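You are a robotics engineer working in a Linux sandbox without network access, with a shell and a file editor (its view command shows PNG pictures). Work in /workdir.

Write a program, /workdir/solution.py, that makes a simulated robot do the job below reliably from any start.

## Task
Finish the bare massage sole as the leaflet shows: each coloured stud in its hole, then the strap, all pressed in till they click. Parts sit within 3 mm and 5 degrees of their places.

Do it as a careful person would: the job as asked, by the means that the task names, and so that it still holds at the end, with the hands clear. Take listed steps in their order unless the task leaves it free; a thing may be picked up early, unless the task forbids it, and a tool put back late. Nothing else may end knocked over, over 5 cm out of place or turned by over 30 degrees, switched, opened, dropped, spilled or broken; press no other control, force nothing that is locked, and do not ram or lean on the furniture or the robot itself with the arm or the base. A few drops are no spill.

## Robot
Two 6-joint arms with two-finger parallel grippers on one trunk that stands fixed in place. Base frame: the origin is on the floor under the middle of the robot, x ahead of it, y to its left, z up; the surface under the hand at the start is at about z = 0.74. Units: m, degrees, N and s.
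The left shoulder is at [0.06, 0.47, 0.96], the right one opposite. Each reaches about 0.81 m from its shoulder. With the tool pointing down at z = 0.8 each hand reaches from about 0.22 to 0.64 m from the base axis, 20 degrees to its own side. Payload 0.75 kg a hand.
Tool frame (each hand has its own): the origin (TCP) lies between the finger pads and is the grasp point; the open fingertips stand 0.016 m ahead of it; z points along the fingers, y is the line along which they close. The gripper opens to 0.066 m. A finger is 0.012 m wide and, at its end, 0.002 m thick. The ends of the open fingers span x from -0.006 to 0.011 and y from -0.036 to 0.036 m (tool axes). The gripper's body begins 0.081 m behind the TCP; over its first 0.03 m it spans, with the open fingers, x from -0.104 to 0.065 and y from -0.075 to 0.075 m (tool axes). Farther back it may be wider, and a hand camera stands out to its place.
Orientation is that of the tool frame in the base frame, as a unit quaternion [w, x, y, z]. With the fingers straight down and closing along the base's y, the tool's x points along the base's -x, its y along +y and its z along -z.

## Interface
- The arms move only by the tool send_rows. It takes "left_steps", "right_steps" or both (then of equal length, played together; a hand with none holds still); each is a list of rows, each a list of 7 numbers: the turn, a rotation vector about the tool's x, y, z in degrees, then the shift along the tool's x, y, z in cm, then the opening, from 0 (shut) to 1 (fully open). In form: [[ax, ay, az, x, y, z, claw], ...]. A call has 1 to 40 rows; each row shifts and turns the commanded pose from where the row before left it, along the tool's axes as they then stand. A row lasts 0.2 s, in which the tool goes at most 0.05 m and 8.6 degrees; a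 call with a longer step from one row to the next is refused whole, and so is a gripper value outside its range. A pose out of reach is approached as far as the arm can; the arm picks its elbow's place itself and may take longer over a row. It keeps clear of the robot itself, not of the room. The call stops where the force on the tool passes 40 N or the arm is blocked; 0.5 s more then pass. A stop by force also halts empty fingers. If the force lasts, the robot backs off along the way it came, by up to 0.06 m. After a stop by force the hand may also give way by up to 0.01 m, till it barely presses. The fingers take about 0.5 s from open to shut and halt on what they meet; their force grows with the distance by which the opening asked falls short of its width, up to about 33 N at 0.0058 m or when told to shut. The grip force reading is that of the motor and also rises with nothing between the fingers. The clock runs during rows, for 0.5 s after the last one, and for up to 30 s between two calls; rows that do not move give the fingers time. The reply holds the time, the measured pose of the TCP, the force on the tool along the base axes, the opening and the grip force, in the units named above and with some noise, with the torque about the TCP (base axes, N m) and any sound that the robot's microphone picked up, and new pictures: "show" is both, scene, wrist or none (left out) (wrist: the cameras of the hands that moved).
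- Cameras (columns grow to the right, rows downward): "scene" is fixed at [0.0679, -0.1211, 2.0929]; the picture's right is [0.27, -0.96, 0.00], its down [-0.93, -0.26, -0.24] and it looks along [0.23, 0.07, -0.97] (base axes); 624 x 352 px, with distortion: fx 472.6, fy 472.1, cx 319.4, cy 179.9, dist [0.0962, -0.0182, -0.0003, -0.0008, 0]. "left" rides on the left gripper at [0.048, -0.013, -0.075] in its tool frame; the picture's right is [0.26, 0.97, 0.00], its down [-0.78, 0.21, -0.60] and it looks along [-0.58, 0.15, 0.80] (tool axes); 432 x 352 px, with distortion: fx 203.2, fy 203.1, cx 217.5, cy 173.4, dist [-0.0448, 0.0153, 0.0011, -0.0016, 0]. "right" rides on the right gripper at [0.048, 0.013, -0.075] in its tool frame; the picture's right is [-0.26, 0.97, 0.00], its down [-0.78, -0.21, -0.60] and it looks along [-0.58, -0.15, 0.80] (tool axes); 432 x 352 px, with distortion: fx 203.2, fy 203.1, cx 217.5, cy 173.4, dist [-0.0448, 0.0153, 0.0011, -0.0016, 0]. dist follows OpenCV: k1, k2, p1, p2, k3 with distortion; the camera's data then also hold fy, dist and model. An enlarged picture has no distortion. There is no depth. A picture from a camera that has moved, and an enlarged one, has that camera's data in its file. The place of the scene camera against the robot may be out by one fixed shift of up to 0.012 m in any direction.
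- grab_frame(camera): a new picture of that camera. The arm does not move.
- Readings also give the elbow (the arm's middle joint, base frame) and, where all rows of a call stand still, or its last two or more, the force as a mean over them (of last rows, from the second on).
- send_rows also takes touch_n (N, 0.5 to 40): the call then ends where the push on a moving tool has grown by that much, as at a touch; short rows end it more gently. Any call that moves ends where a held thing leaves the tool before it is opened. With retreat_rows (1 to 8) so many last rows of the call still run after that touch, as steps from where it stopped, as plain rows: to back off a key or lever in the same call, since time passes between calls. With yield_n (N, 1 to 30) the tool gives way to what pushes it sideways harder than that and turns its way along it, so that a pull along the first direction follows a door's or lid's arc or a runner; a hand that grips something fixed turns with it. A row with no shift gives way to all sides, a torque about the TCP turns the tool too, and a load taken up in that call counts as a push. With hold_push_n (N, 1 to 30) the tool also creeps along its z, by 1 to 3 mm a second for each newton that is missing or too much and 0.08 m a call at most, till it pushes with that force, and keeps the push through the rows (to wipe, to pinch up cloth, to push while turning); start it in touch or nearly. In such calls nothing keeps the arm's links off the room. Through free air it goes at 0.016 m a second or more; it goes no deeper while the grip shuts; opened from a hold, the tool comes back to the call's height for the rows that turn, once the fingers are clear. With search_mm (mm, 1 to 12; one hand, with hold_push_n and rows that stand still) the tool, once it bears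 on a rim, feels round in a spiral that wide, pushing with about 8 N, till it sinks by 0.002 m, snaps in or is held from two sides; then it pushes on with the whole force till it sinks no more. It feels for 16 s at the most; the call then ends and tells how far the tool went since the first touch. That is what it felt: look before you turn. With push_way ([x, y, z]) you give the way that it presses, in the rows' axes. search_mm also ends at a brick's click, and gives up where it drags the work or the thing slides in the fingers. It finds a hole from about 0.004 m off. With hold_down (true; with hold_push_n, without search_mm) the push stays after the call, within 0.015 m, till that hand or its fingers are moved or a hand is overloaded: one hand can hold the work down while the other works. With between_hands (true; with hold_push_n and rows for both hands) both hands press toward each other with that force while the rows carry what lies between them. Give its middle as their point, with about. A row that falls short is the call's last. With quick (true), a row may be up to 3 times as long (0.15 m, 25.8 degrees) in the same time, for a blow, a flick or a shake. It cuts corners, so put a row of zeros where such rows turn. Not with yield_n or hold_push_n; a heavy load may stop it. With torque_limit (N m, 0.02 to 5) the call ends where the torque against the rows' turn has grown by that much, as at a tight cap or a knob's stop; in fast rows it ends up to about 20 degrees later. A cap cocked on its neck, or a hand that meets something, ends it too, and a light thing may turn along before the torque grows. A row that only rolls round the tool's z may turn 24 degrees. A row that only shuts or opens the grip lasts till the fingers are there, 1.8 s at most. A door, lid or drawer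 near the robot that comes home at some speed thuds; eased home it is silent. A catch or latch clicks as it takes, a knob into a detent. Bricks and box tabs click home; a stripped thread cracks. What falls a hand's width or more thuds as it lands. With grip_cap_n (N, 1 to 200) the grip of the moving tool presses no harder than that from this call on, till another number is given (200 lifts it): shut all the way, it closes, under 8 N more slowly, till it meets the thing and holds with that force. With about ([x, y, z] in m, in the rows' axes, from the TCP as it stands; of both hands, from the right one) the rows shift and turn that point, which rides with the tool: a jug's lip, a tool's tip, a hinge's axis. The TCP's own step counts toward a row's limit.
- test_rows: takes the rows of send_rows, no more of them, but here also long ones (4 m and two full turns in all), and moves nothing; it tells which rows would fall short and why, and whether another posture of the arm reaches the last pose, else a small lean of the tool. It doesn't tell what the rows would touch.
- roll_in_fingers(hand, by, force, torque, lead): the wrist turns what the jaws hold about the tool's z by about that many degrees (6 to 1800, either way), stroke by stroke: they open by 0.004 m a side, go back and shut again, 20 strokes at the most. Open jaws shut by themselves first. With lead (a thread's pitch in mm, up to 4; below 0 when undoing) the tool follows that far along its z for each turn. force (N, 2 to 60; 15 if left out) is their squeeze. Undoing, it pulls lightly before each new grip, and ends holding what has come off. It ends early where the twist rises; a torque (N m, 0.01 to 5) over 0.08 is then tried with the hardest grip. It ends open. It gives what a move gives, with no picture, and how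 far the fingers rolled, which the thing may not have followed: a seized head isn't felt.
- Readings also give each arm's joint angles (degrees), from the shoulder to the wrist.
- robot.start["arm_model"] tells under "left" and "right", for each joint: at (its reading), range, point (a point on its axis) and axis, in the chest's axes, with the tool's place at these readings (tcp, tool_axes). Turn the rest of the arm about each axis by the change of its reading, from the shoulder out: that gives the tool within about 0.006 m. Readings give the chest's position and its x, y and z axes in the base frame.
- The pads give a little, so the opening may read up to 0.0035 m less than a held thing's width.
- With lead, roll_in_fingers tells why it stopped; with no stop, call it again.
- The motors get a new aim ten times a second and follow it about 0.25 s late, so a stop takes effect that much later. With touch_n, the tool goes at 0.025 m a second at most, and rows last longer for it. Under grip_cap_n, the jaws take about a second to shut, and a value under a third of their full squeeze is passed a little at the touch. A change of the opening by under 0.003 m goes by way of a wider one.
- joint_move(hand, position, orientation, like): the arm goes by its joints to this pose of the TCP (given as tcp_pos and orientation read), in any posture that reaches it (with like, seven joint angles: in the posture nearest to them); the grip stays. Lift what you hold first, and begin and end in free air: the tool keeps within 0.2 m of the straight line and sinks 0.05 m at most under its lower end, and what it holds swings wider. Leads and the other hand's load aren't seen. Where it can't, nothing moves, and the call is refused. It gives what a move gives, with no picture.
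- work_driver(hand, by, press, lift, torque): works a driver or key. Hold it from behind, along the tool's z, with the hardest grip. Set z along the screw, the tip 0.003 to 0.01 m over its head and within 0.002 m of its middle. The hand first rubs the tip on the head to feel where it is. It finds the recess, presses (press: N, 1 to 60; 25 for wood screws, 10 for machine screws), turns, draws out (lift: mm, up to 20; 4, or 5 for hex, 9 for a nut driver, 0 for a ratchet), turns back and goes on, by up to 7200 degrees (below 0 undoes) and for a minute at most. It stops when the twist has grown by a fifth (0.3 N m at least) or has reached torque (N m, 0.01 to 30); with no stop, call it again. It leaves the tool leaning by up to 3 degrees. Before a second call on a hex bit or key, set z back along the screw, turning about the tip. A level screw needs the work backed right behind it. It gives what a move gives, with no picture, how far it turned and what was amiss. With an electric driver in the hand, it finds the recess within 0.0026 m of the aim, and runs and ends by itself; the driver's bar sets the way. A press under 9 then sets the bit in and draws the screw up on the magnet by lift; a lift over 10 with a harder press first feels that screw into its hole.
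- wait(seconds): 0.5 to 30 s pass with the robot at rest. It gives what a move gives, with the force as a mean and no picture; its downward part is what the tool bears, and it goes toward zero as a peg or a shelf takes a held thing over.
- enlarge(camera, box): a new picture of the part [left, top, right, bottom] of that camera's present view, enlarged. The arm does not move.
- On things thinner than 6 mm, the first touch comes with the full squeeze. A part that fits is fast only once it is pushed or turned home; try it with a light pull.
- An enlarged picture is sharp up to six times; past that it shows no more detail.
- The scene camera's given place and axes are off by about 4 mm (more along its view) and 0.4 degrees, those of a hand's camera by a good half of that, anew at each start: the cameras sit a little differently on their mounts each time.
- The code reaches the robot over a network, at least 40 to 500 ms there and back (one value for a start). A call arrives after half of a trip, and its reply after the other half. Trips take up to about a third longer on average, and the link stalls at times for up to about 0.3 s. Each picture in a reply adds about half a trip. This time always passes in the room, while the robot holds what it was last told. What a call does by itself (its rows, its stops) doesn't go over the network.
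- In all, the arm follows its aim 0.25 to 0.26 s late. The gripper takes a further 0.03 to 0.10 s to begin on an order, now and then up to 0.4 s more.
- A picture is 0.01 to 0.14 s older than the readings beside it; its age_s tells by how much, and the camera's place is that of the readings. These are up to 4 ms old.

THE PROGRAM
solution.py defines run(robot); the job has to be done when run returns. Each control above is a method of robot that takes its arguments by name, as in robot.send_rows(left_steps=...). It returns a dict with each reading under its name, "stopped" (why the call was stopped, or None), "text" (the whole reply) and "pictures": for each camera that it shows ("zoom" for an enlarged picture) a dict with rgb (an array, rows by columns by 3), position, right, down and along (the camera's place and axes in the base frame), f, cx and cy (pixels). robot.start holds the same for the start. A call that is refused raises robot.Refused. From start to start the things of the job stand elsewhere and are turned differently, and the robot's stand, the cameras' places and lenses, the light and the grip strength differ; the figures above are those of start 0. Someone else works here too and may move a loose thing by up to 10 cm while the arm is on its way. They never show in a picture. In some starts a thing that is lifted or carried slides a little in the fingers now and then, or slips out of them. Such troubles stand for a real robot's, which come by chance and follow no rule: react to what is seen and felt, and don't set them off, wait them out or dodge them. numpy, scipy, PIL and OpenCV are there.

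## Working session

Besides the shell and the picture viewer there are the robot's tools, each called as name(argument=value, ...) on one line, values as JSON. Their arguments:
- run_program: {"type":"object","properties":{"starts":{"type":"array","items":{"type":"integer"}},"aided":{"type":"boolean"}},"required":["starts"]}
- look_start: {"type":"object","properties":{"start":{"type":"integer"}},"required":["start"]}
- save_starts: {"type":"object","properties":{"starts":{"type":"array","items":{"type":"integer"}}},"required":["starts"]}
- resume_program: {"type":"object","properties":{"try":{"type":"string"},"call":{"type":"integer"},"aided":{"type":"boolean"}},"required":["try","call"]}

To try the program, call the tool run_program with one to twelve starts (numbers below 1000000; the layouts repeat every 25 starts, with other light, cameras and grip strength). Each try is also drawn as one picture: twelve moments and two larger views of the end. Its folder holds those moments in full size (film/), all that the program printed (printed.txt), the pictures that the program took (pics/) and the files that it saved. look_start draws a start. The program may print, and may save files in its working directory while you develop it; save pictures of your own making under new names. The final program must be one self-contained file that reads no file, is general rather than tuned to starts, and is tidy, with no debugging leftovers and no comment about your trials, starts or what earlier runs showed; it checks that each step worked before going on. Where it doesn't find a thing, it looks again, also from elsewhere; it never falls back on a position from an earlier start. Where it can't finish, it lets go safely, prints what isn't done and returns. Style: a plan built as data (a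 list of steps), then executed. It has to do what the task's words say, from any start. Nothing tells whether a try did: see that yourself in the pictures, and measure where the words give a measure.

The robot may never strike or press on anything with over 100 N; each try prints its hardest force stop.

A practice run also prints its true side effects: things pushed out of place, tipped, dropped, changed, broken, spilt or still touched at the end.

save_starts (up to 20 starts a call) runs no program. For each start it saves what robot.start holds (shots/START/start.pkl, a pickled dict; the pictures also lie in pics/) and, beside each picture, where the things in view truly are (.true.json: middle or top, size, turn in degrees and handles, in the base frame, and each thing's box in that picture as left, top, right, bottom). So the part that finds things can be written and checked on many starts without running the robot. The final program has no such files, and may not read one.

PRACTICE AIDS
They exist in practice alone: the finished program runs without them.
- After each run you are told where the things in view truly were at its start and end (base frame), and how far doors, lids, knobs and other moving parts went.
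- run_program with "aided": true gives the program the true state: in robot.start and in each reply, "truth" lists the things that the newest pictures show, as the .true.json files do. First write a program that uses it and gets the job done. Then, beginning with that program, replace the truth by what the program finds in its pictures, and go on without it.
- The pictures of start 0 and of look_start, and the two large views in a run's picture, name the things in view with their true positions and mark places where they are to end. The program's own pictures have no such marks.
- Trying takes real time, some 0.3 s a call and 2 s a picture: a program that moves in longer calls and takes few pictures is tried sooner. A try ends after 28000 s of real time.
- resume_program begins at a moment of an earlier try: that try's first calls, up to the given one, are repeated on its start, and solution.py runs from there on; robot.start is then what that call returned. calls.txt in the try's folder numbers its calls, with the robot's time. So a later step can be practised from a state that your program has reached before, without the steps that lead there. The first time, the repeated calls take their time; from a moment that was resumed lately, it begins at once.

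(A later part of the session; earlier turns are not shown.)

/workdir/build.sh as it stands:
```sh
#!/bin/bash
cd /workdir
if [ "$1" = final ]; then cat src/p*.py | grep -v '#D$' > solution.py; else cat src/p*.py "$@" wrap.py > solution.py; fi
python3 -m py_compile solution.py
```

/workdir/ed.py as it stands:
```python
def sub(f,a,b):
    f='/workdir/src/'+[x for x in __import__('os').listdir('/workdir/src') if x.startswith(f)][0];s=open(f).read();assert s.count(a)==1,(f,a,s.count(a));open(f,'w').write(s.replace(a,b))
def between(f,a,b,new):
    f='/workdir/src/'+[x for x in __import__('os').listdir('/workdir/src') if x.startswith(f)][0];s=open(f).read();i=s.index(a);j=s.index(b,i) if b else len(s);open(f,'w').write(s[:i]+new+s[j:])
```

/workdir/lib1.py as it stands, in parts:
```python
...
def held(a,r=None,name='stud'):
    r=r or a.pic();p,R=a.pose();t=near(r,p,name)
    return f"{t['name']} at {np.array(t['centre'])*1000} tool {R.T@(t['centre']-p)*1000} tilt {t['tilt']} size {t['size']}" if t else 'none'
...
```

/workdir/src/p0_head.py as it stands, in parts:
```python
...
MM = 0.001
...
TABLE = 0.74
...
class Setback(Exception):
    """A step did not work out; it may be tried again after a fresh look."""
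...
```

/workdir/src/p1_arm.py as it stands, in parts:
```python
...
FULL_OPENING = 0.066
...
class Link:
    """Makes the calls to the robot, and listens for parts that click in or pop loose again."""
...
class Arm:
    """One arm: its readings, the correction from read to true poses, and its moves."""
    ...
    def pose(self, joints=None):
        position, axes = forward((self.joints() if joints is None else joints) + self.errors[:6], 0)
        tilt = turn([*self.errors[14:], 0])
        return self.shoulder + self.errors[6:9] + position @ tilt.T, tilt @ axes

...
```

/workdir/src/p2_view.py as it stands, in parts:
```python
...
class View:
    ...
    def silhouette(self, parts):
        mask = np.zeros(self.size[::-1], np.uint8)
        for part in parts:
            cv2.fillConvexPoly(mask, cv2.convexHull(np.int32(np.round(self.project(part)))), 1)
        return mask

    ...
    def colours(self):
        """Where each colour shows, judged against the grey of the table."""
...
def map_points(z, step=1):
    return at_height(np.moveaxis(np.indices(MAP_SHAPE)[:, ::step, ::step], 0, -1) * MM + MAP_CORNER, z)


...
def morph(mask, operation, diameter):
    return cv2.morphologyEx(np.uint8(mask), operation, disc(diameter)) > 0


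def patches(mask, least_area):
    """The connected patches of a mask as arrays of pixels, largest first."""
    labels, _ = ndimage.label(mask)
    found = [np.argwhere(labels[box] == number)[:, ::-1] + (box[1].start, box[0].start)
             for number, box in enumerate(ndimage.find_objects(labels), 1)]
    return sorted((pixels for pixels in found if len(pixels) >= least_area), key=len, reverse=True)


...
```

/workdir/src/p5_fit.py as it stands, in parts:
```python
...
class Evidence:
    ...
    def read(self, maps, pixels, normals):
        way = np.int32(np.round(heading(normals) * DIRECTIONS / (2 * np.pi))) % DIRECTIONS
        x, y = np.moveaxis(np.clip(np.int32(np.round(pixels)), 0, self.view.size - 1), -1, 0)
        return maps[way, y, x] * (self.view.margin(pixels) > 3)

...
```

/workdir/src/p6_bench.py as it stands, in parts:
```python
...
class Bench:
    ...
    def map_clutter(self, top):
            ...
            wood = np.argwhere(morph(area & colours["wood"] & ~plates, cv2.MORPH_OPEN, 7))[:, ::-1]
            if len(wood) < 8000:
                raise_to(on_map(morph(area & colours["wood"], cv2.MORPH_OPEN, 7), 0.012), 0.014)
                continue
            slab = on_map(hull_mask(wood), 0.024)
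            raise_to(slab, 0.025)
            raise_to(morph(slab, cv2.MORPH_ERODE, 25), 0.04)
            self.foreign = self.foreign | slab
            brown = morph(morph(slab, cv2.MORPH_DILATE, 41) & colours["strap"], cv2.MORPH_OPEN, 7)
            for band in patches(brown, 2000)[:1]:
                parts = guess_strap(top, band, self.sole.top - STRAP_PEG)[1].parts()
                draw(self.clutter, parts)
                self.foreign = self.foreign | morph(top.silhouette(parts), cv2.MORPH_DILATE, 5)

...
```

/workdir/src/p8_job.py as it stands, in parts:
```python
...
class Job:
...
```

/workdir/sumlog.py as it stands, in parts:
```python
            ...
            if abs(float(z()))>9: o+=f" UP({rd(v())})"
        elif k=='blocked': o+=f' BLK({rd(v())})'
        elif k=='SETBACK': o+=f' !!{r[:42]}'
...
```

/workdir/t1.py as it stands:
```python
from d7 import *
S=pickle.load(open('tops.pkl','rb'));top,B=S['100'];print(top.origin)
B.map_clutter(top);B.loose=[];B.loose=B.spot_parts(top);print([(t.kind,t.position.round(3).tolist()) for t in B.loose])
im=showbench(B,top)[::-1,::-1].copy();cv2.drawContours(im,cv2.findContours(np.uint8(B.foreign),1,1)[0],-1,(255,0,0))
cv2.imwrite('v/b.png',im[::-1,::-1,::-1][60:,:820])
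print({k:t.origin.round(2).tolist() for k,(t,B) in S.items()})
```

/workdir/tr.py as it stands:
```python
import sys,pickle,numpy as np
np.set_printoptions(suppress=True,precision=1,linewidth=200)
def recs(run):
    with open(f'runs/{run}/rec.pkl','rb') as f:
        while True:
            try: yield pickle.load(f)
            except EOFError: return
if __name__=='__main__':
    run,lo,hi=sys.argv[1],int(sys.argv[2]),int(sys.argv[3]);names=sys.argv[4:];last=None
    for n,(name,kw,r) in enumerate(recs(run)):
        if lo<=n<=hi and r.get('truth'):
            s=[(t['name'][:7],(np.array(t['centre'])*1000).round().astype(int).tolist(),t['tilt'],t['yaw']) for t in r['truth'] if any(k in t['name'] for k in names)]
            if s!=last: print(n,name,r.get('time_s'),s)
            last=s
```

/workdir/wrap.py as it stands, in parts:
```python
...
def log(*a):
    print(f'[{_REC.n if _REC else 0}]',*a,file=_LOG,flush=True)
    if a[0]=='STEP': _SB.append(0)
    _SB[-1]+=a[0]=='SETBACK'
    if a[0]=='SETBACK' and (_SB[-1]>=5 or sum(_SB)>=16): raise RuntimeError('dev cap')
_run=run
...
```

View /workdir/v/b.png

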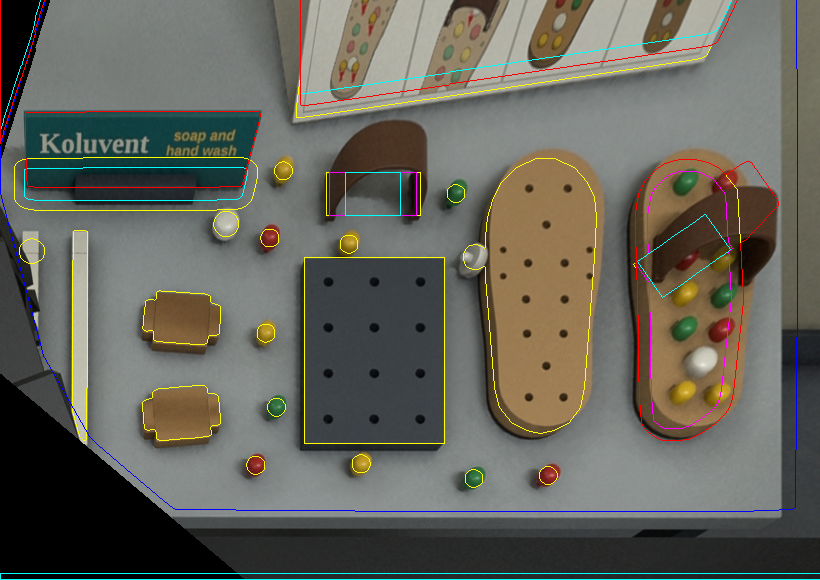

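View /workdir/v/a.png

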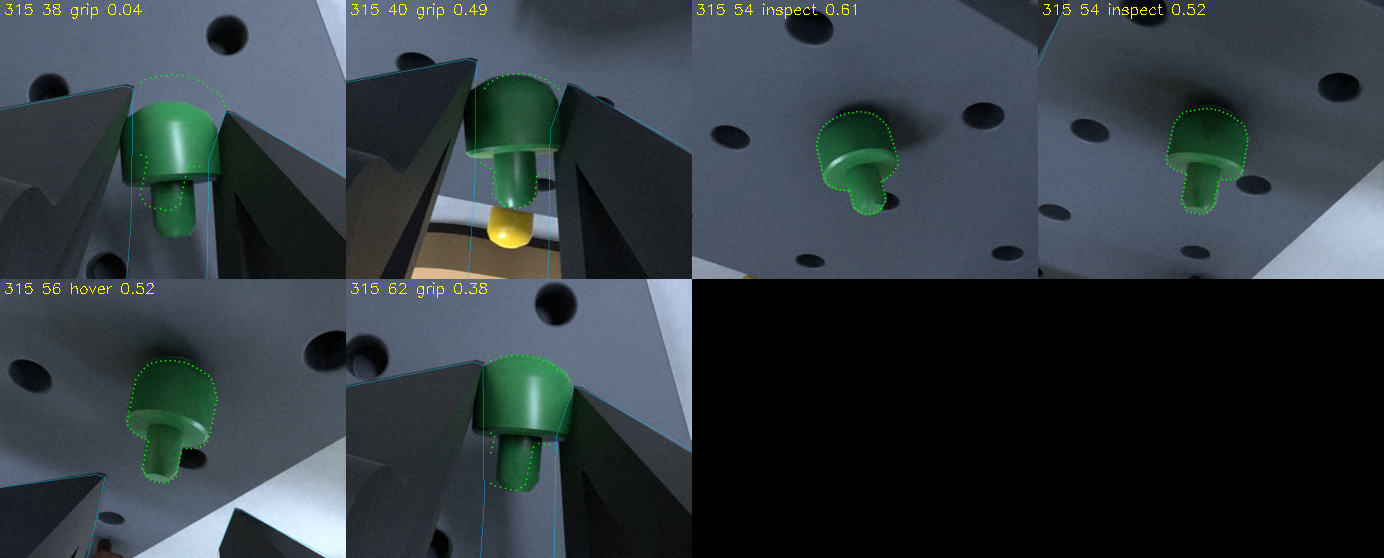

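```bash
cd /workdir && cat > /tmp/e.py <<'EOF'
from ed import *
sub('p6','''            brown = morph(morph(slab, cv2.MORPH_DILATE, 41) & colours["strap"], cv2.MORPH_OPEN, 7)
            for band in patches(brown, 2000)[:1]:''','''            room = np.vstack([map_points(TABLE + height)[slab] for height in (0, 0.085)])
            for band in patches(morph(top.silhouette([room]) & colours["strap"], cv2.MORPH_OPEN, 7), 2000)[:1]:''')
EOF
python3 -c "exec(open('/tmp/e.py').read())"; python3 t1.py | head -2
cat > x4.py <<'EOF'


# practice only: let parts fall during a carry, to exercise the recovery
_rng = np.random.default_rng()
_D = dict(armed=False, now=False, strap=0)
_pick, _follow, _call = Job.pick, Arm.follow, Link.call
def pick(self, route, thing):
    _pick(self, route, thing)
    _D['strap'] += thing.kind == 'strap'
    _D['armed'] = _D['strap'] in (1, 3) if thing.kind == 'strap' else _rng.random() < 0.22
def follow(self, legs, **options):
    if not (_D['armed'] and self.held and len(legs) == 3):
        return _follow(self, legs, **options)
    _D['armed'], _D['now'] = False, self.grip_width
    share = _rng.uniform(0, 1)
    _follow(self, [legs[0], (legs[0][0] + share * (legs[1][0] - legs[0][0]), 0.03)])
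    log('DROPPED', self.held.kind, self.pose()[0] / MM)
    self.held = None
    raise Setback('test drop')
def call(self, control, **kw):
    if _D['now']:
        for rows in kw.values():
            for row in rows[-3:]:
                row[6] = min((_D['now'] + 0.01) / FULL_OPENING, 1)
        _D['now'] = False
    return _call(self, control, **kw)
Job.pick, Arm.follow, Link.call = pick, follow, call
_print = print
def print(*a, **k):
    if k or not str(a[0]).startswith('Setback'): _print(*a, **k)
EOF
sed -i 's/_SB\[-1\]>=5 or sum(_SB)>=16/_SB[-1]>=8 or sum(_SB)>=30/' wrap.py; sed -i "s/        elif k=='blocked'/        elif k=='blocker': o+=f' BLOCKER {r[:5]}'\n        elif k=='DROPPED': o+=f' DROP({rd(v())})'\n        elif k=='blocked'/" sumlog.py; ./build.sh x4.py
```

```text
[-0.2  0.4  1.5]
    straps [(5745, 0.93, 566.0, 66.0, 740.0)]
```

run_program(starts=[305,307,308,317,318,319,320,324], aided=true)

```text
start 305: the program ran to its end; ended at 1518 s after 644 calls; force stops 0; side effects: massage stud is still touched; picture: runs/034_start305/film.png
truly, at the start (base frame, m): bare massage sole middle [0.461, -0.145, 0.752], turned -90.0 degrees; red stud middle [0.342, -0.051, 0.752], turned 131.0 degrees; green stud middle [0.261, -0.141, 0.752], turned 167.0 degrees; white stud middle [0.279, 0.097, 0.752], turned 71.0 degrees; yellow stud middle [0.513, -0.031, 0.752], turned 144.0 degrees; red stud middle [0.284, -0.057, 0.752], turned 11.0 degrees; green stud middle [0.344, 0.136, 0.752], turned 85.0 degrees; yellow stud middle [0.655, 0.136, 0.752], turned 165.0 degrees; red stud middle [0.547, 0.188, 0.752], turned -9.0 degrees; green stud middle [0.287, -0.197, 0.752], turned 54.0 degrees; white stud middle [0.274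, 0.018, 0.752], turned -178.0 degrees; yellow stud middle [0.556, 0.078, 0.752], turned 130.0 degrees; yellow stud middle [0.382, 0.143, 0.752], turned 3.0 degrees; slipper strap middle [0.596, 0.001, 0.772], turned -90.0 degrees; shelf support middle [0.342, 0.223, 0.746], turned 95.0 degrees; shelf support middle [0.438, 0.223, 0.746], turned 86.0 degrees
truly, at the end (base frame, m): bare massage sole middle [0.457, -0.145, 0.752], turned -91.0 degrees; red stud middle [0.555, -0.129, 0.766], turned 115.0 degrees; green stud middle [0.555, -0.167, 0.766], turned 67.0 degrees; white stud middle [0.519, -0.146, 0.766], turned 11.0 degrees; yellow stud middle [0.513, -0.031, 0.752], turned 144.0 degrees; red stud middle [0.481, -0.163, 0.766], turned -85.0 degrees; green stud middle [0.445, -0.125, 0.766], turned 18.0 degrees; yellow stud middle [0.655, 0.136, 0.752], turned 165.0 degrees; red stud middle [0.411, -0.125, 0.766], turned -72.0 degrees; white stud middle [0.379, -0.144, 0.766], turned 124.0 degrees; yellow stud middle [0.556, 0.078, 0.752], turned 130.0 degrees; yellow stud middle [0.382, 0.143, 0.752], turned 3.0 degrees; slipper strap middle [0.596, 0.001, 0.772], turned -90.0 degrees; header board middle [0.58, 0.27, 0.779], turned -90.0 degrees; shelf support middle [0.438, 0.223, 0.746], turned 86.0 degrees; header post middle [0.412, 0.325, 0.747], turned -90.0 degrees
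CRASH RuntimeError('dev cap')

start 307: the program ran to its end; ended at 1393 s after 650 calls; force stops 0; side effects: none; picture: runs/034_start307/film.png
truly, at the start (base frame, m): bare massage sole middle [0.481, -0.138, 0.752], turned -89.0 degrees; red stud middle [0.381, 0.143, 0.752], turned 110.0 degrees; green stud middle [0.277, -0.049, 0.752], turned 91.0 degrees; white stud middle [0.304, -0.099, 0.752], turned -135.0 degrees; yellow stud middle [0.287, 0.001, 0.752], turned -58.0 degrees; red stud middle [0.321, -0.055, 0.752], turned -20.0 degrees; green stud middle [0.54, 0.139, 0.752], turned -92.0 degrees; yellow stud middle [0.57, -0.054, 0.752], turned 52.0 degrees; red stud middle [0.28, 0.149, 0.752], turned 88.0 degrees; green stud middle [0.506, 0.143, 0.752], turned -1.0 degrees; white stud middle [0.635, 0.165, 0.752], turned -37.0 degrees; yellow stud middle [0.285, 0.112, 0.752], turned 124.0 degrees; yellow stud middle [0.401, -0.074, 0.752], turned -158.0 degrees; slipper strap middle [0.584, 0.063, 0.772], turned -102.0 degrees; shelf support middle [0.342, 0.223, 0.746], turned 95.0 degrees; shelf support middle [0.438, 0.223, 0.746], turned 86.0 degrees
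truly, at the end (base frame, m): bare massage sole middle [0.488, -0.151, 0.752], turned -87.0 degrees; red stud middle [0.441, -0.134, 0.766], turned 47.0 degrees; green stud middle [0.587, -0.166, 0.766], turned 34.0 degrees; yellow stud middle [0.378, -0.14, 0.766], turned -98.0 degrees; red stud middle [0.585, -0.128, 0.766], turned -48.0 degrees; green stud middle [0.443, -0.17, 0.766], turned 179.0 degrees; yellow stud middle [0.511, -0.131, 0.766], turned 65.0 degrees; red stud middle [0.513, -0.167, 0.766], turned 11.0 degrees; green stud middle [0.475, -0.131, 0.766], turned -35.0 degrees; white stud middle [0.41, -0.155, 0.766], turned 24.0 degrees; yellow stud middle [0.477, -0.169, 0.766], turned -88.0 degrees; yellow stud middle [0.38, -0.174, 0.766], turned 87.0 degrees; slipper strap middle [0.512, -0.149, 0.788], turned -87.0 degrees; shelf support middle [0.342, 0.223, 0.746], turned 95.0 degrees; header post middle [0.412, 0.325, 0.747], turned -90.0 degrees
All twelve studs and the strap have clicked home.

start 308: the program ran to its end; ended at 2659 s after 1078 calls; force stops 0; side effects: none; picture: runs/034_start308/film.png
truly, at the start (base frame, m): bare massage sole middle [0.51, -0.182, 0.752], turned -90.0 degrees; red stud middle [0.321, -0.086, 0.752], turned -114.0 degrees; green stud middle [0.458, 0.101, 0.752], turned 92.0 degrees; white stud middle [0.315, 0.045, 0.752], turned 84.0 degrees; yellow stud middle [0.307, 0.081, 0.752], turned 119.0 degrees; red stud middle [0.336, -0.03, 0.752], turned 91.0 degrees; green stud middle [0.335, -0.163, 0.752], turned -2.0 degrees; yellow stud middle [0.576, 0.089, 0.752], turned 33.0 degrees; red stud middle [0.576, -0.063, 0.752], turned 15.0 degrees; green stud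 middle [0.525, 0.083, 0.752], turned 30.0 degrees; white stud middle [0.633, -0.069, 0.752], turned -149.0 degrees; yellow stud middle [0.344, 0.101, 0.752], turned 102.0 degrees; yellow stud middle [0.388, 0.101, 0.752], turned 53.0 degrees; slipper strap middle [0.626, 0.018, 0.772], turned -167.0 degrees; shelf support middle [0.392, 0.173, 0.746], turned 95.0 degrees; finished massage slipper middle [0.51, -0.334, 0.78], turned -92.0 degrees
truly, at the end (base frame, m): bare massage sole middle [0.502, -0.187, 0.752], turned -87.0 degrees; red stud middle [0.527, -0.204, 0.766], turned -147.0 degrees; green stud middle [0.489, -0.168, 0.766], turned 116.0 degrees; white stud middle [0.564, -0.183, 0.766], turned 114.0 degrees; yellow stud middle [0.392, -0.176, 0.766], turned 70.0 degrees; red stud middle [0.599, -0.164, 0.766], turned 60.0 degrees; green stud middle [0.601, -0.202, 0.766], turned -11.0 degrees; yellow stud middle [0.491, -0.206, 0.766], turned -12.0 degrees; red stud middle [0.455, -0.171, 0.766], turned 49.0 degrees; green stud middle [0.457, -0.207, 0.766], turned -128.0 degrees; white stud middle [0.424, -0.191, 0.766], turned -86.0 degrees; yellow stud middle [0.394, -0.21, 0.766], turned 106.0 degrees; yellow stud middle [0.525, -0.168, 0.766], turned 47.0 degrees; slipper strap middle [0.526, -0.186, 0.788], turned -87.0 degrees; shelf support middle [0.392, 0.173, 0.746], turned 95.0 degrees
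All twelve studs and the strap have clicked home.

start 317: the program ran to its end; ended at 1518 s after 782 calls; force stops 0; side effects: none; picture: runs/034_start317/film.png
truly, at the start (base frame, m): bare massage sole middle [0.556, -0.183, 0.752], turned -89.0 degrees; red stud middle [0.351, 0.048, 0.752], turned 25.0 degrees; green stud middle [0.572, -0.048, 0.752], turned 19.0 degrees; white stud middle [0.57, 0.123, 0.752], turned -61.0 degrees; yellow stud middle [0.625, -0.061, 0.752], turned 84.0 degrees; red stud middle [0.327, 0.099, 0.752], turned -101.0 degrees; green stud middle [0.327, -0.004, 0.752], turned -50.0 degrees; yellow stud middle [0.393, 0.065, 0.752], turned 55.0 degrees; red stud middle [0.387, -0.019, 0.756], turned -44.0 degrees; green stud middle [0.577, 0.065, 0.752], turned -142.0 degrees; white stud middle [0.479, 0.062, 0.75], turned -142.0 degrees; yellow stud middle [0.344, -0.126, 0.752], turned -144.0 degrees; yellow stud middle [0.434, 0.091, 0.752], turned -126.0 degrees; slipper strap middle [0.658, 0.026, 0.772], turned -106.0 degrees; shelf support middle [0.392, 0.173, 0.746], turned 95.0 degrees; finished massage slipper middle [0.51, -0.334, 0.78], turned -92.0 degrees
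truly, at the end (base frame, m): bare massage sole middle [0.55, -0.186, 0.752], turned -88.0 degrees; red stud middle [0.504, -0.168, 0.766], turned 0.0 degrees; green stud middle [0.538, -0.166, 0.766], turned 3.0 degrees; white stud middle [0.472, -0.188, 0.766], turned -91.0 degrees; yellow stud middle [0.539, -0.204, 0.766], turned 35.0 degrees; red stud middle [0.648, -0.165, 0.766], turned -140.0 degrees; green stud middle [0.649, -0.203, 0.766], turned -146.0 degrees; yellow stud middle [0.442, -0.206, 0.766], turned 0.0 degrees; green stud middle [0.505, -0.204, 0.766], turned 164.0 degrees; white stud middle [0.612, -0.183, 0.766], turned 60.0 degrees; yellow stud middle [0.441, -0.172, 0.766], turned -144.0 degrees; yellow stud middle [0.574, -0.167, 0.766], turned 117.0 degrees; slipper strap middle [0.574, -0.185, 0.788], turned 92.0 degrees; shelf support middle [0.392, 0.173, 0.746], turned 95.0 degrees
All twelve studs and the strap have clicked home.

start 318: the program ran to its end; ended at 2635 s after 1097 calls; force stops 0; side effects: none; picture: runs/034_start318/film.png
truly, at the start (base frame, m): bare massage sole middle [0.532, -0.094, 0.752], turned -90.0 degrees; red stud middle [0.529, 0.165, 0.752], turned -33.0 degrees; green stud middle [0.437, 0.202, 0.752], turned -108.0 degrees; white stud middle [0.386, 0.126, 0.756], turned -90.0 degrees; yellow stud middle [0.325, 0.187, 0.752], turned 14.0 degrees; red stud middle [0.35, -0.119, 0.752], turned 4.0 degrees; green stud middle [0.654, 0.138, 0.752], turned -98.0 degrees; yellow stud middle [0.568, 0.194, 0.752], turned 160.0 degrees; red stud middle [0.486, 0.18, 0.752], turned -6.0 degrees; green stud middle [0.394, -0.049, 0.749], turned -179.0 degrees; white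 stud middle [0.593, 0.131, 0.752], turned 62.0 degrees; yellow stud middle [0.478, 0.125, 0.756], turned -176.0 degrees; yellow stud middle [0.324, 0.084, 0.752], turned -98.0 degrees; slipper strap middle [0.62, 0.032, 0.772], turned 170.0 degrees; shelf support middle [0.392, 0.273, 0.746], turned 95.0 degrees; finished massage slipper middle [0.51, -0.234, 0.78], turned -92.0 degrees
truly, at the end (base frame, m): bare massage sole middle [0.53, -0.1, 0.752], turned -94.0 degrees; red stud middle [0.485, -0.077, 0.766], turned -97.0 degrees; green stud middle [0.626, -0.127, 0.766], turned 40.0 degrees; white stud middle [0.592, -0.104, 0.766], turned -124.0 degrees; yellow stud middle [0.325, 0.187, 0.752], turned 14.0 degrees; red stud middle [0.629, -0.089, 0.766], turned 45.0 degrees; green stud middle [0.519, -0.079, 0.766], turned -9.0 degrees; red stud middle [0.553, -0.119, 0.766], turned -53.0 degrees; green stud middle [0.483, -0.113, 0.766], turned 115.0 degrees; white stud middle [0.452, -0.094, 0.766], turned 27.0 degrees; yellow stud middle [0.351, -0.019, 0.749], turned 124.0 degrees; yellow stud middle [0.422, -0.075, 0.766], turned 111.0 degrees; slipper strap middle [0.62, 0.032, 0.772], turned 170.0 degrees; shelf support middle [0.392, 0.273, 0.746], turned 95.0 degrees; shelf support middle [0.488, 0.273, 0.746], turned 86.0 degrees; finished massage slipper middle [0.51, -0.234, 0.78], turned -92.0 degrees
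CRASH RuntimeError('dev cap')

start 319: the program ran to its end; ended at 1401 s after 639 calls; force stops 0; side effects: none; picture: runs/034_start319/film.png
truly, at the start (base frame, m): bare massage sole middle [0.421, -0.093, 0.752], turned -88.0 degrees; red stud middle [0.407, 0.198, 0.752], turned -103.0 degrees; green stud middle [0.518, 0.229, 0.752], turned -37.0 degrees; white stud middle [0.316, 0.2, 0.752], turned 114.0 degrees; yellow stud middle [0.474, 0.126, 0.756], turned -90.0 degrees; red stud middle [0.56, -0.004, 0.752], turned 123.0 degrees; green stud middle [0.51, 0.044, 0.752], turned -114.0 degrees; yellow stud middle [0.278, 0.07, 0.752], turned 65.0 degrees; red stud middle [0.474, 0.034, 0.756], turned 45.0 degrees; green stud middle [0.354, -0.024, 0.752], turned -116.0 degrees; white stud middle [0.263, 0.127, 0.752], turned -76.0 degrees; yellow stud middle [0.607, 0.009, 0.752], turned 69.0 degrees; yellow stud middle [0.275, 0.016, 0.752], turned 23.0 degrees; slipper strap middle [0.56, 0.141, 0.772], turned 103.0 degrees; shelf support middle [0.342, 0.273, 0.746], turned 95.0 degrees; shelf support middle [0.438, 0.273, 0.746], turned 86.0 degrees
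truly, at the end (base frame, m): bare massage sole middle [0.421, -0.091, 0.752], turned -88.0 degrees; red stud middle [0.374, -0.073, 0.766], turned -90.0 degrees; green stud middle [0.408, -0.071, 0.766], turned -22.0 degrees; white stud middle [0.343, -0.093, 0.766], turned 46.0 degrees; yellow stud middle [0.311, -0.077, 0.766], turned -119.0 degrees; red stud middle [0.445, -0.108, 0.766], turned 88.0 degrees; green stud middle [0.375, -0.109, 0.766], turned -161.0 degrees; yellow stud middle [0.312, -0.11, 0.766], turned 46.0 degrees; red stud middle [0.518, -0.071, 0.766], turned 35.0 degrees; green stud middle [0.519, -0.109, 0.766], turned 89.0 degrees; white stud middle [0.483, -0.089, 0.766], turned -130.0 degrees; yellow stud middle [0.409, -0.109, 0.766], turned 173.0 degrees; slipper strap middle [0.445, -0.09, 0.788], turned 92.0 degrees; shelf support middle [0.342, 0.273, 0.746], turned 95.0 degrees; shelf support middle [0.438, 0.273, 0.746], turned 86.0 degrees; header post middle [0.412, 0.375, 0.747], turned -90.0 degrees
All twelve studs and the strap have clicked home.

start 320: the program ran to its end; ended at 2589 s after 1064 calls; force stops 0; side effects: none; picture: runs/034_start320/film.png
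truly, at the start (base frame, m): bare massage sole middle [0.476, -0.036, 0.752], turned -90.0 degrees; red stud middle [0.275, 0.166, 0.752], turned 27.0 degrees; green stud middle [0.346, 0.049, 0.752], turned -127.0 degrees; white stud middle [0.538, 0.065, 0.752], turned 29.0 degrees; yellow stud middle [0.296, -0.039, 0.752], turned -43.0 degrees; red stud middle [0.471, 0.254, 0.752], turned 129.0 degrees; green stud middle [0.332, 0.23, 0.752], turned -41.0 degrees; yellow stud middle [0.526, 0.192, 0.752], turned 51.0 degrees; red stud middle [0.474, 0.13, 0.756], turned -90.0 degrees; green stud middle [0.283, 0.027, 0.752], turned -103.0 degrees; white stud middle [0.516, 0.258, 0.752], turned 143.0 degrees; yellow stud middle [0.415, 0.049, 0.752], turned 173.0 degrees; yellow stud middle [0.428, 0.246, 0.752], turned 159.0 degrees; slipper strap middle [0.588, 0.151, 0.772], turned -85.0 degrees; finished massage slipper middle [0.46, -0.184, 0.78], turned -92.0 degrees; shelf support middle [0.342, 0.323, 0.746], turned 95.0 degrees
truly, at the end (base frame, m): bare massage sole middle [0.481, -0.053, 0.752], turned -90.0 degrees; red stud middle [0.579, -0.035, 0.766], turned -24.0 degrees; green stud middle [0.579, -0.073, 0.766], turned -32.0 degrees; white stud middle [0.543, -0.052, 0.766], turned 35.0 degrees; yellow stud middle [0.372, -0.036, 0.766], turned -40.0 degrees; red stud middle [0.435, -0.033, 0.766], turned 75.0 degrees; green stud middle [0.435, -0.069, 0.766], turned -96.0 degrees; yellow stud middle [0.505, -0.034, 0.766], turned -123.0 degrees; red stud middle [0.505, -0.07, 0.766], turned -132.0 degrees; green stud middle [0.469, -0.032, 0.766], turned -145.0 degrees; white stud middle [0.403, -0.053, 0.766], turned 118.0 degrees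; yellow stud middle [0.372, -0.07, 0.766], turned 34.0 degrees; yellow stud middle [0.469, -0.07, 0.766], turned 105.0 degrees; slipper strap middle [0.505, -0.052, 0.788], turned -90.0 degrees; shelf support middle [0.342, 0.323, 0.746], turned 95.0 degrees
All twelve studs and the strap have clicked home.

start 324: the program ran to its end; ended at 1553 s after 745 calls; force stops 2, the hardest at 56 N; side effects: none; picture: runs/034_start324/film.png
truly, at the start (base frame, m): bare massage sole middle [0.442, -0.144, 0.752], turned -90.0 degrees; red stud middle [0.275, -0.092, 0.752], turned -53.0 degrees; green stud middle [0.397, 0.135, 0.752], turned 167.0 degrees; white stud middle [0.292, 0.052, 0.752], turned 136.0 degrees; yellow stud middle [0.284, -0.038, 0.752], turned -175.0 degrees; red stud middle [0.281, 0.146, 0.752], turned 33.0 degrees; green stud middle [0.455, 0.135, 0.752], turned 23.0 degrees; yellow stud middle [0.277, 0.001, 0.752], turned 76.0 degrees; red stud middle [0.505, 0.142, 0.752], turned -177.0 degrees; green stud middle [0.59, -0.059, 0.752], turned 103.0 degrees; white stud middle [0.474, -0.016, 0.756], turned -90.0 degrees; yellow stud middle [0.547, -0.06, 0.752], turned -80.0 degrees; yellow stud middle [0.43, -0.054, 0.752], turned -41.0 degrees; slipper strap middle [0.572, 0.017, 0.772], turned -87.0 degrees; shelf support middle [0.342, 0.223, 0.746], turned 95.0 degrees; finished massage slipper middle [0.46, -0.284, 0.78], turned -92.0 degrees
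truly, at the end (base frame, m): bare massage sole middle [0.445, -0.143, 0.752], turned -92.0 degrees; red stud middle [0.544, -0.128, 0.766], turned -122.0 degrees; green stud middle [0.399, -0.158, 0.766], turned 74.0 degrees; white stud middle [0.367, -0.14, 0.766], turned 144.0 degrees; yellow stud middle [0.336, -0.156, 0.766], turned 144.0 degrees; red stud middle [0.469, -0.161, 0.766], turned -39.0 degrees; green stud middle [0.434, -0.122, 0.766], turned -19.0 degrees; yellow stud middle [0.433, -0.16, 0.766], turned 142.0 degrees; red stud middle [0.4, -0.122, 0.766], turned 109.0 degrees; green stud middle [0.543, -0.166, 0.766], turned 81.0 degrees; white stud middle [0.507, -0.144, 0.766], turned -103.0 degrees; yellow stud middle [0.47, -0.125, 0.766], turned 160.0 degrees; yellow stud middle [0.337, -0.122, 0.766], turned -70.0 degrees; slipper strap middle [0.469, -0.143, 0.788], turned -91.0 degrees; shelf support middle [0.342, 0.223, 0.746], turned 95.0 degrees; header post middle [0.412, 0.325, 0.747], turned -90.0 degrees
All twelve studs and the strap have clicked home.
```

```bash
cd /workdir; python3 sumlog.py -b runs/034* | sed -E 's/ lo[0-9]\([^)]*\)//g; s/ p\([^)]*\)/ p/g; s/!!the [a-z]* part /!!/g; s/!!test drop//; s/has not clicked.*pop[a-z]*/NC/; s/\|[^)]*\)$/)/' | grep -v 'SNAP t([^)]*)$' | cut -c1-200
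```

```text
== runs/034_start305 [644] real 1611 cpu 395
168 red T0 r15S0 DROP(317 -69 815) 
268 red T0 l35S8 s(2 -2 11) FELT(-2 2 0) p p UP(-1 -1 11) !!NC
318 gre T2 r15S1 DROP(448 -146 831) 
383 gre T91 l46r8 DROP(361 25 813) 
402 gre T180 l5r25 THUD DROP(324 -15 801) 
424 gre T0 r25S2 s(4 1 8) FELT(1 -1 0) p p !!NC
473 gre T90 !!there is no green part where it was expect
502 gre T90 !!there is no green part where it was expect
531 gre T90 !!there is no green part where it was expect
560 gre T90 !!there is no green part where it was expect
589 gre T50 !!there is no green part where it was expect
602 gre T50 !!there is no green part where it was expect
631 gre T90 !!there is no green part where it was expect
644 gre T90 !!there is no green part where it was expect
  n: put 9 felt 3 pushed 6 snap 7 pop 0
== runs/034_start307 [650] real 1221 cpu 193
379 yel T160 r40r19 BLK(1 1 3) s(2 0 1)
420 yel T1 r15S0 DROP(479 -19 817) 
472 yel T0 r20S0 DROP(460 -59 833) 
489 yel T177 l43r15 DROP(426 -54 810) 
534 yel T59 l44r47 BLK(1 -1 3) !!the fingers did not close on the yellow pa
608 str T1 l43r8 DROP(416 61 824) 
627 str T5 r22S4 s(-1 0 0) SNAP p UP(1 5 12)
  n: put 15 felt 1 pushed 6 snap 13 pop 0
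== runs/034_start308 [1078] real 2001 cpu 343
115 whi T47 r27S0 s(1 1 1) p p !!NC
285 gre T1 r15S0 DROP(532 -171 832) 
305 gre T91 r22r14 DROP(492 -100 818) 
326 gre T90 r36r12 DROP(459 -147 823) 
346 gre T179 r30r18 BLK(0 0 2) s(0 1 0)
368 gre T91 r37r8 DROP(402 -90 814) 
432 gre T3 r15S0 s(5 3 10) FELT(10 8 3) p !!NC
506 gre T4 r20S0 s(4 3 10) FELT(8 6 6) MV(-2 0 -2|0 13 0) s(2 1 2) p p !!NC
563 gre T0 r35S5 s(4 1 10) FELT(6 -3 3) p !!NC
630 gre T5 r20S0 DROP(479 -91 828) 
650 gre T91 r46r9 s(4 4 11) FELT(6 -2 5) MV(-6 0 0|0 -20 0) s(2 4 8) FELT(0 5 2)
716 gre T0 l15r5 DROP(518 82 810) 
741 gre T58 r38S4 DROP(528 -96 825) 
761 gre T180 r35r17 BLK(0 1 2) s(0 0 0)
864 yel T0 r20S1 s(0 1 3) p p !!has not clicked, or has po
998 str T0 r53r10 DROP(458 -69 894) 
1035 str T0 r0S0 DROP(436 -93 868) 
  n: put 19 felt 6 pushed 11 snap 13 pop 0
== runs/034_start317 [782] real 1375 cpu 264
291 gre T1 r20S0 DROP(543 -118 829) 
330 gre T91 l47r8 DROP(386 -25 840) 
542 yel T1 r30S2 DROP(526 -50 822) 
653 str T0 l57r12 DROP(496 14 828) 
694 str T90 r41r8 DROP(381 -69 839) 
755 str T0 r8S0 s(0 0 0) p SNAP p UP(6 6 19)
  n: put 15 felt 0 pushed 10 snap 13 pop 0
== runs/034_start318 [1097] real 2082 cpu 373
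271 gre T6 r30S2 s(4 1 10) FELT(2 -1 1) p !!NC
321 gre T91 r61S9 DROP(483 -49 831) 
341 gre T179 l46r15 DROP(444 -14 806) 
384 gre T4 r30S2 DROP(526 -44 825) 
425 gre T91 r51S9 DROP(531 -32 828) 
512 gre T1 l40r7 DROP(474 41 818) 
558 gre T4 r15S0 DROP(490 -60 830) 
578 gre T58 r39S2 DROP(515 -78 837) 
635 gre T4 r20S0 DROP(455 11 815) 
683 gre T177 l45r15 MV(-1 0 -5|1 -1 -1) s(1 0 3)
768 yel T90 l50S6 s(3 -5 11) FELT(0 -3 5) MV(-4 0 -4|0 -8 0) s(0 0 3) p p !!has not clicked, or has po
828 yel T0 l35S4 DROP(564 129 810) 
848 yel T180 l45r15 MV(-3 0 -4|0 15 0) s(1 0 2)
867 yel T92 l37r8 DROP(430 113 820) 
887 yel T2 l35S5 s(1 -2 10) FELT(-1 3 0) p p UP(0 -2 10) !!has not clicked, or has po
918 yel T109 r7r13 MV(-1 0 1|0 13 0) BLK(1 2 3) s(2 2 5)
942 yel T90 r46r8 DROP(382 25 819) 
983 yel T2 r20S0 DROP(435 28 823) 
1023 yel T89 l49S7 s(1 -3 10) FELT(-2 -2 6) MV(-3 0 -3|0 -9 0) s(1 -1 3) p p !!has not clicked, or has po BLOCKER yello
1068 yel T3 DROP(393 26 831) 
1087 yel T89 l27r13 DROP(420 17 805) 
  n: put 20 felt 6 pushed 10 snap 9 pop 0
== runs/034_start319 [639] real 1254 cpu 208
178 red T0 l20S0 SNAP s(0 -1 0) POP !!NC
319 gre T2 l25S2 s(0 -1 1) p p !!NC
444 yel T0 l40S10 DROP(440 -53 826) 
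506 str T0 l15r6 DROP(499 102 853) 
546 str T0 r15S1 DROP(421 16 870) 
564 str T90 l48r10 MV(0 2 -10|-9 5 4) !!has slid in the fingers s(1 0 2)
594 str T90 l48r8 BLK(1 0 3) MV(-1 -2 -5|8 4 -6) s(1 -1 0)
  n: put 15 felt 1 pushed 5 snap 14 pop 1
== runs/034_start320 [1064] real 2065 cpu 439
101 whi T91 l31r7 DROP(357 128 811) 
178 whi T90 l50S6 DROP(449 16 811) 
198 whi T134 l45r10 DROP(438 58 802) 
220 whi T49 r27S3 s(2 2 4) p p !!NC
275 whi T90 l51S7 s(3 -4 9) SNAP FELT(4 -5 0) UP(2 0 11)
363 red T1 l35S5 s(3 -3 9) SNAP FELT(4 -5 0) UP(0 0 10)
419 gre T1 r20S0 DROP(354 38 808) 
563 yel T0 l15S0 DROP(484 79 823) 
582 yel T179 l46r14 MV(-2 0 -3|0 22 0) s(1 -2 3)
603 yel T91 l41r8 DROP(409 113 810) 
672 yel T91 l46r8 DROP(342 111 803) 
716 yel T2 r20S0 s(0 1 1) p p !!has not clicked, or has po
761 yel T58 r33S3 DROP(495 -51 825) 
799 yel T179 l51r13 MV(-4 0 1|0 5 0) s(-1 0 0)
835 yel T2 r20S0 DROP(381 47 817) 
917 str T0 l30r10 DROP(432 109 874) 
954 str T90 l48r11 !!the fingers did not close on the strap par
973 str T90 l41r11 DROP(393 203 890) 
993 str T97 l47r12 MV(1 -1 -6|5 5 -2) !!has slid in the fingers s(1 -1 1)
1019 str T90 l41r11 MV(-1 0 -4|3 3 -1) s(0 0 0)
  n: put 19 felt 7 pushed 10 snap 13 pop 0
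== runs/034_start324 [745] real 1368 cpu 242
374 yel T0 r15S0 DROP(280 -16 824) 
423 yel T1 r25S0 DROP(434 -101 834) 
443 yel T179 l46r16 MV(-6 0 -5|0 40 0) s(0 0 2)
516 yel T0 r15S0 DROP(465 -190 859) 
536 yel T90 r13r61 !!stopped in row 5 (right hand): the force o
553 yel T91 r35r61 !!stopped in row 4 (right hand): the force o
617 yel T1 r20S0 DROP(344 65 815) 
664 str T1 l38r9 DROP(468 20 858) 
702 str T0 r8S0 DROP(387 -48 864) 
  n: put 18 felt 0 pushed 4 snap 13 pop 0
```

```bash
cd /workdir && awk -F'[][]' '$2>=444 && $2<=503' runs/034_start305/log.txt | grep -v 'carry\|search\|lower\|strap' | cut -c1-200; grep SETBACK -B3 runs/034_start305/log.txt | grep inspect | head -8 | cut -c1-150; python3 tr.py 034_start305 440 644 green | sed -E "s/\('green s', \[(55|44)[^)]*\),? ?//g" | uniq -f3 | head -20;  awk -F'[][]' '$2>=522 && $2<=580' runs/034_start324/log.txt | grep -v 'search\|strap' | cut -c1-200; cat vf.py
```

```text
[444]     risen [-1.4 -7.4  1.1] [9.4, 11.8, -8.6]
[444] SETBACK the green part has not clicked, or has popped loose
[451]   rated [(-1, 438, -123, 772)]
[455]   inspect green [ 438.3 -123.6  769.9] tilt 0.6 az 162.0 like [0.52, 0.5] | true-fit [ 6.7 -1.4 -0.4] tilt 0 yaw 19.0
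[459]       TEXT heard: snap
[459]     sunk [ 0.3 -0.4 -1.8] [9.6, 7.4, 11.1]
[460]     risen [-0.3  0.1 -3.6] [-0.3, -2.0, -7.7]
[460] STEP ('green', (-44, -17))
[469]   rated [(np.float64(15.1), 612, 187, 754)]
[473]   inspect green [600.6 193.8 748.9] tilt 90.0 az -150.0 like [0.0, 0.0] | true-fit [-157.8 -320.1   17.1] tilt 0 yaw 18.0
[473] SETBACK there is no green part where it was expected
[497]   rated [(np.float64(115.2), 613, 186, 754)]
[502]   inspect green [601.9 194.4 748.9] tilt 90.0 az -150.0 like [0.0, 0.0] | true-fit [-159.1 -320.7   17.1] tilt 0 yaw 18.0
[502] SETBACK there is no green part where it was expected
[473]   inspect green [600.6 193.8 748.9] tilt 90.0 az -150.0 like [0.0, 0.0] | true-fit [-157.8 -320.1   17.1] tilt 0 yaw 18.0
[502]   inspect green [601.9 194.4 748.9] tilt 90.0 az -150.0 like [0.0, 0.0] | true-fit [-159.1 -320.7   17.1] tilt 0 yaw 18.0
[531]   inspect green [601.  192.9 748.9] tilt 90.0 az -150.0 like [0.0, 0.0] | true-fit [-158.2 -319.1   17.1] tilt 0 yaw 18.0
[560]   inspect green [602.5 195.4 748.9] tilt 90.0 az -150.0 like [0.0, 0.0] | true-fit [-159.7 -321.6   17.1] tilt 0 yaw 18.0
[589]   inspect green [602.5 196.  751.2] tilt 50.0 az 180.0 like [0.0, 0.0] | true-fit [-159.4 -321.    16.4] tilt 0 yaw 18.0
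[602]   inspect green [603.9 215.  751.2] tilt 50.0 az -120.0 like [0.0, 0.0] | true-fit [-159.9 -341.7   16.4] tilt 0 yaw 18.0
[631]   inspect green [600.1 193.3 748.9] tilt 90.0 az -150.0 like [0.0, 0.0] | true-fit [-157.3 -319.5   17.1] tilt 0 yaw 18.0
[644]   inspect green [593.7 218.8 748.9] tilt 90.0 az 120.0 like [0.0, 0.0] | true-fit [-149.9 -341.6   17.1] tilt 0 yaw 18.0
440 send_rows 877.2 [('green s', [86, -53, 149], 90, 153.0)]
[522]     closed [-0.7  0.  -1.8] w 0.0164 25.5
[522]     outlook [ 40. -40.  80.] 5
[522]     carry right [ 470.1 -201.3  861.2] level 0.81 q [31.8 25.9 93.9  2.  47.7 -7.1]
[523] DROPPED yellow [ 464.8 -189.6  858.8]
[523] SETBACK test drop
[525]     risen [-1.3 -2.  -0.1] [-0.7, -1.7, -9.9]
[525]     carry right [  60. -220.  980.] level 0.78 q [ 88.  -17.6 124.8  -0.6  75.8  -0.3]
[532]   rated [(np.float64(4.5), 369, -198, 754)]
[532]     carry right [ 318.2 -208.9  800.7] level 0.83 q [ 46.7  18.6 120.5  -8.8  37.2  43.1]
[534]     carry right [ 378.2 -225.5  817. ] level 0.82 q [ 29.1  22.9 109.9  21.4  48.4 -91.9]
[536]   inspect yellow [ 370.8 -197.9  749.7] tilt 90.5 az 56.8 like [0.61, 0.7] | true-fit [ 0.6 -0.  -0.7] tilt 90 yaw -34.0
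[536]   route 60.6 right lean 13 to False [358.    9.5 762.9] 90
[536]     carry right [ 372.9 -197.8  789.1] level 0.81 q [ 34.7  27.1 108.8  17.4  42.1 -32.7]
[538]   hover yellow [ 370.5 -198.   749.8] tilt 90.5 az 56.8 like [0.71] | true-fit [ 0.8  0.1 -0.8] tilt 90 yaw -34.0
[538]     shift [-0.2 -0.1  0.1]
[538]       lower [ 4.2  0.1 29.4] [ 0.1 -0.5 -0.4] [2.9, 0.7, 6.4]
[539]       lower [ 2.7  1.4 16.3] [ 0.5 -0.4  0.3] [2.2, -2.7, 24.6]
[540]       TEXT stopped in row 5 (right hand): the force on the tool passed its limit at 56 N (the readings are from after the stop); the commanded pose is now the measured one
[540] SETBACK stopped in row 5 (right hand): the force on the tool passed its limit at 56 N (the readings are from after the stop); the commanded pose is now the measured one
[542]     risen [ 0.2 -0.7 -0.1] [1.0, 2.3, -9.3]
[542]     carry right [  60. -220.  980.] level 0.78 q [ 88.  -17.6 124.8  -0.6  75.8  -0.3]
[549]   rated [(np.float64(14.2), 369, -198, 754)]
[549]     carry right [ 318.2 -208.8  800.7] level 0.83 q [ 46.7  18.7 120.5  -8.8  37.2  43.1]
[551]     carry right [ 378.2 -225.5  817. ] level 0.82 q [ 29.1  22.9 109.9  21.4  48.4 -91.9]
[553]   inspect yellow [ 370.7 -197.9  749.7] tilt 90.9 az 56.8 like [0.63, 0.71] | true-fit [ 0.7  0.  -0.8] tilt 90 yaw -34.0
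[553]   route 61.2 right lean 35 to False [355.3   8.8 762.9] 90
[553]     carry right [ 366.8 -206.   785.2] level 0.82 q [ 29.5  22.8 128.8  88.4  23.   74.3]
[555]   hover yellow [ 371.  -198.3  749.9] tilt 91.0 az 56.7 like [0.74] | true-fit [ 0.3  0.3 -0.9] tilt 90 yaw -34.0
[555]     shift [ 0.3 -0.3  0.1]
[555]       lower [ 4.1  0.6 27.8] [ 0.1 -0.6 -0.1] [3.2, 1.2, 5.2]
[556]       lower [ 2.6  0.7 15.2] [ 0.6 -0.5  0.4] [-6.5, -8.0, 21.7]
[557]       TEXT stopped in row 4 (right hand): the force on the tool passed its limit at 40 N (the readings are from after the stop); the commanded pose is now the measured one
[557] SETBACK stopped in row 4 (right hand): the force on the tool passed its limit at 40 N (the readings are from after the stop); the commanded pose is now the measured one
[559]     risen [-2.6 -1.6  0.6] [11.6, 5.4, -10.9]
[559]     carry right [  60. -220.  980.] level 0.78 q [ 88.  -17.6 124.8  -0.6  75.8  -0.3]
[566]   rated [(np.float64(21.1), 369, -198, 754)]
[566]     carry right [ 318.2 -208.5  800.7] level 0.83 q [ 46.7  18.7 120.4  -8.8  37.2  43.2]
[568]     carry right [ 378.2 -225.1  817. ] level 0.82 q [ 29.2  22.9 109.8  21.3  48.4 -91.9]
[570]   inspect yellow [ 370.9 -198.   749.6] tilt 90.8 az 57.0 like [0.61, 0.69] | true-fit [ 0.5  0.1 -0.7] tilt 90 yaw -34.0
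[570]   route 32.4 right lean 38 to False [355.3   8.8 762.9] 90
[570]     carry right [ 364.2 -204.2  784.8] level 0.84 q [  43.    21.4  134.6 -152.9   15.9  -46.6]
[572]   hover yellow [ 370.2 -198.2  749.7] tilt 90.8 az 56.9 like [0.7] | true-fit [ 1.1  0.3 -0.8] tilt 90 yaw -34.0
[572]     shift [-0.6 -0.3  0.1]
[572]       lower [ 2.3  0.3 27.4] [-0.2  0.1  0. ] [2.6, 1.3, 6.6]
[573]       lower [-1.2 -0.2  7.7] [-0.2 -0.   0. ] [2.5, 0.1, 7.8]
[574]       lower [-0.2  0.2  1.7] [0.1 0.1 0.2] [-8.6, -5.6, 11.1]
[575]       lower [0.5 0.3 1.6] [ 0.2 -0.   0.1] [-9.4, -8.0, 13.2]
[576]       lower [0.8 0.5 1.6] [-0.2 -0.3 -0.3] [-10.4, -10.6, 13.6]
[577]       lower [1.3 0.6 1.6] [ 0.3 -0.1 -0.2] [-3.3, -1.2, 14.5]
[578]       lower [1.4 0.4 1.5] [ 0.4 -0.2 -0.1] [-3.8, -2.4, 12.8]
[579]       lower [1.3 0.7 1.5] [ 0.1 -0.4  0.1] [-8.1, -10.5, 17.0]
[580]       lower [1.2 0.6 1.5] [ 0.2 -0.2 -0. ] [1.1, 1.0, 16.5]
# vf.py run:a-b[:kind] ... : show fits
import dv
from dv import *
o=[];lab=[]
for a in sys.argv[1:]:
    d,r=a.split(':');lo,hi=map(int,r.split('-'))
    for F in fits(d):
        if not lo<=F[1]<=hi: continue
        th,E=mkev(F)
        if F[0]=='inspect': th=best_fit([Thing(*g) for g in F[4]],grid(13),E,doubt_of((3,3,1),3 if th.kind=='strap' else 15))
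        for e in E: o.append(cv2.resize(ov(e,[th]),None,fx=.4,fy=.4,interpolation=cv2.INTER_AREA));lab.append(f'{d[-3:]} {F[1]} {F[0]} {likeness(th,[e]):.2f}')
mont(o[:16],4,'v/a.png',labels=lab)
```

```bash
cd /workdir && python3 vf.py 034_start305:473-474 034_start305:589-590 034_start324:536-572
```

```text
(no output)
```

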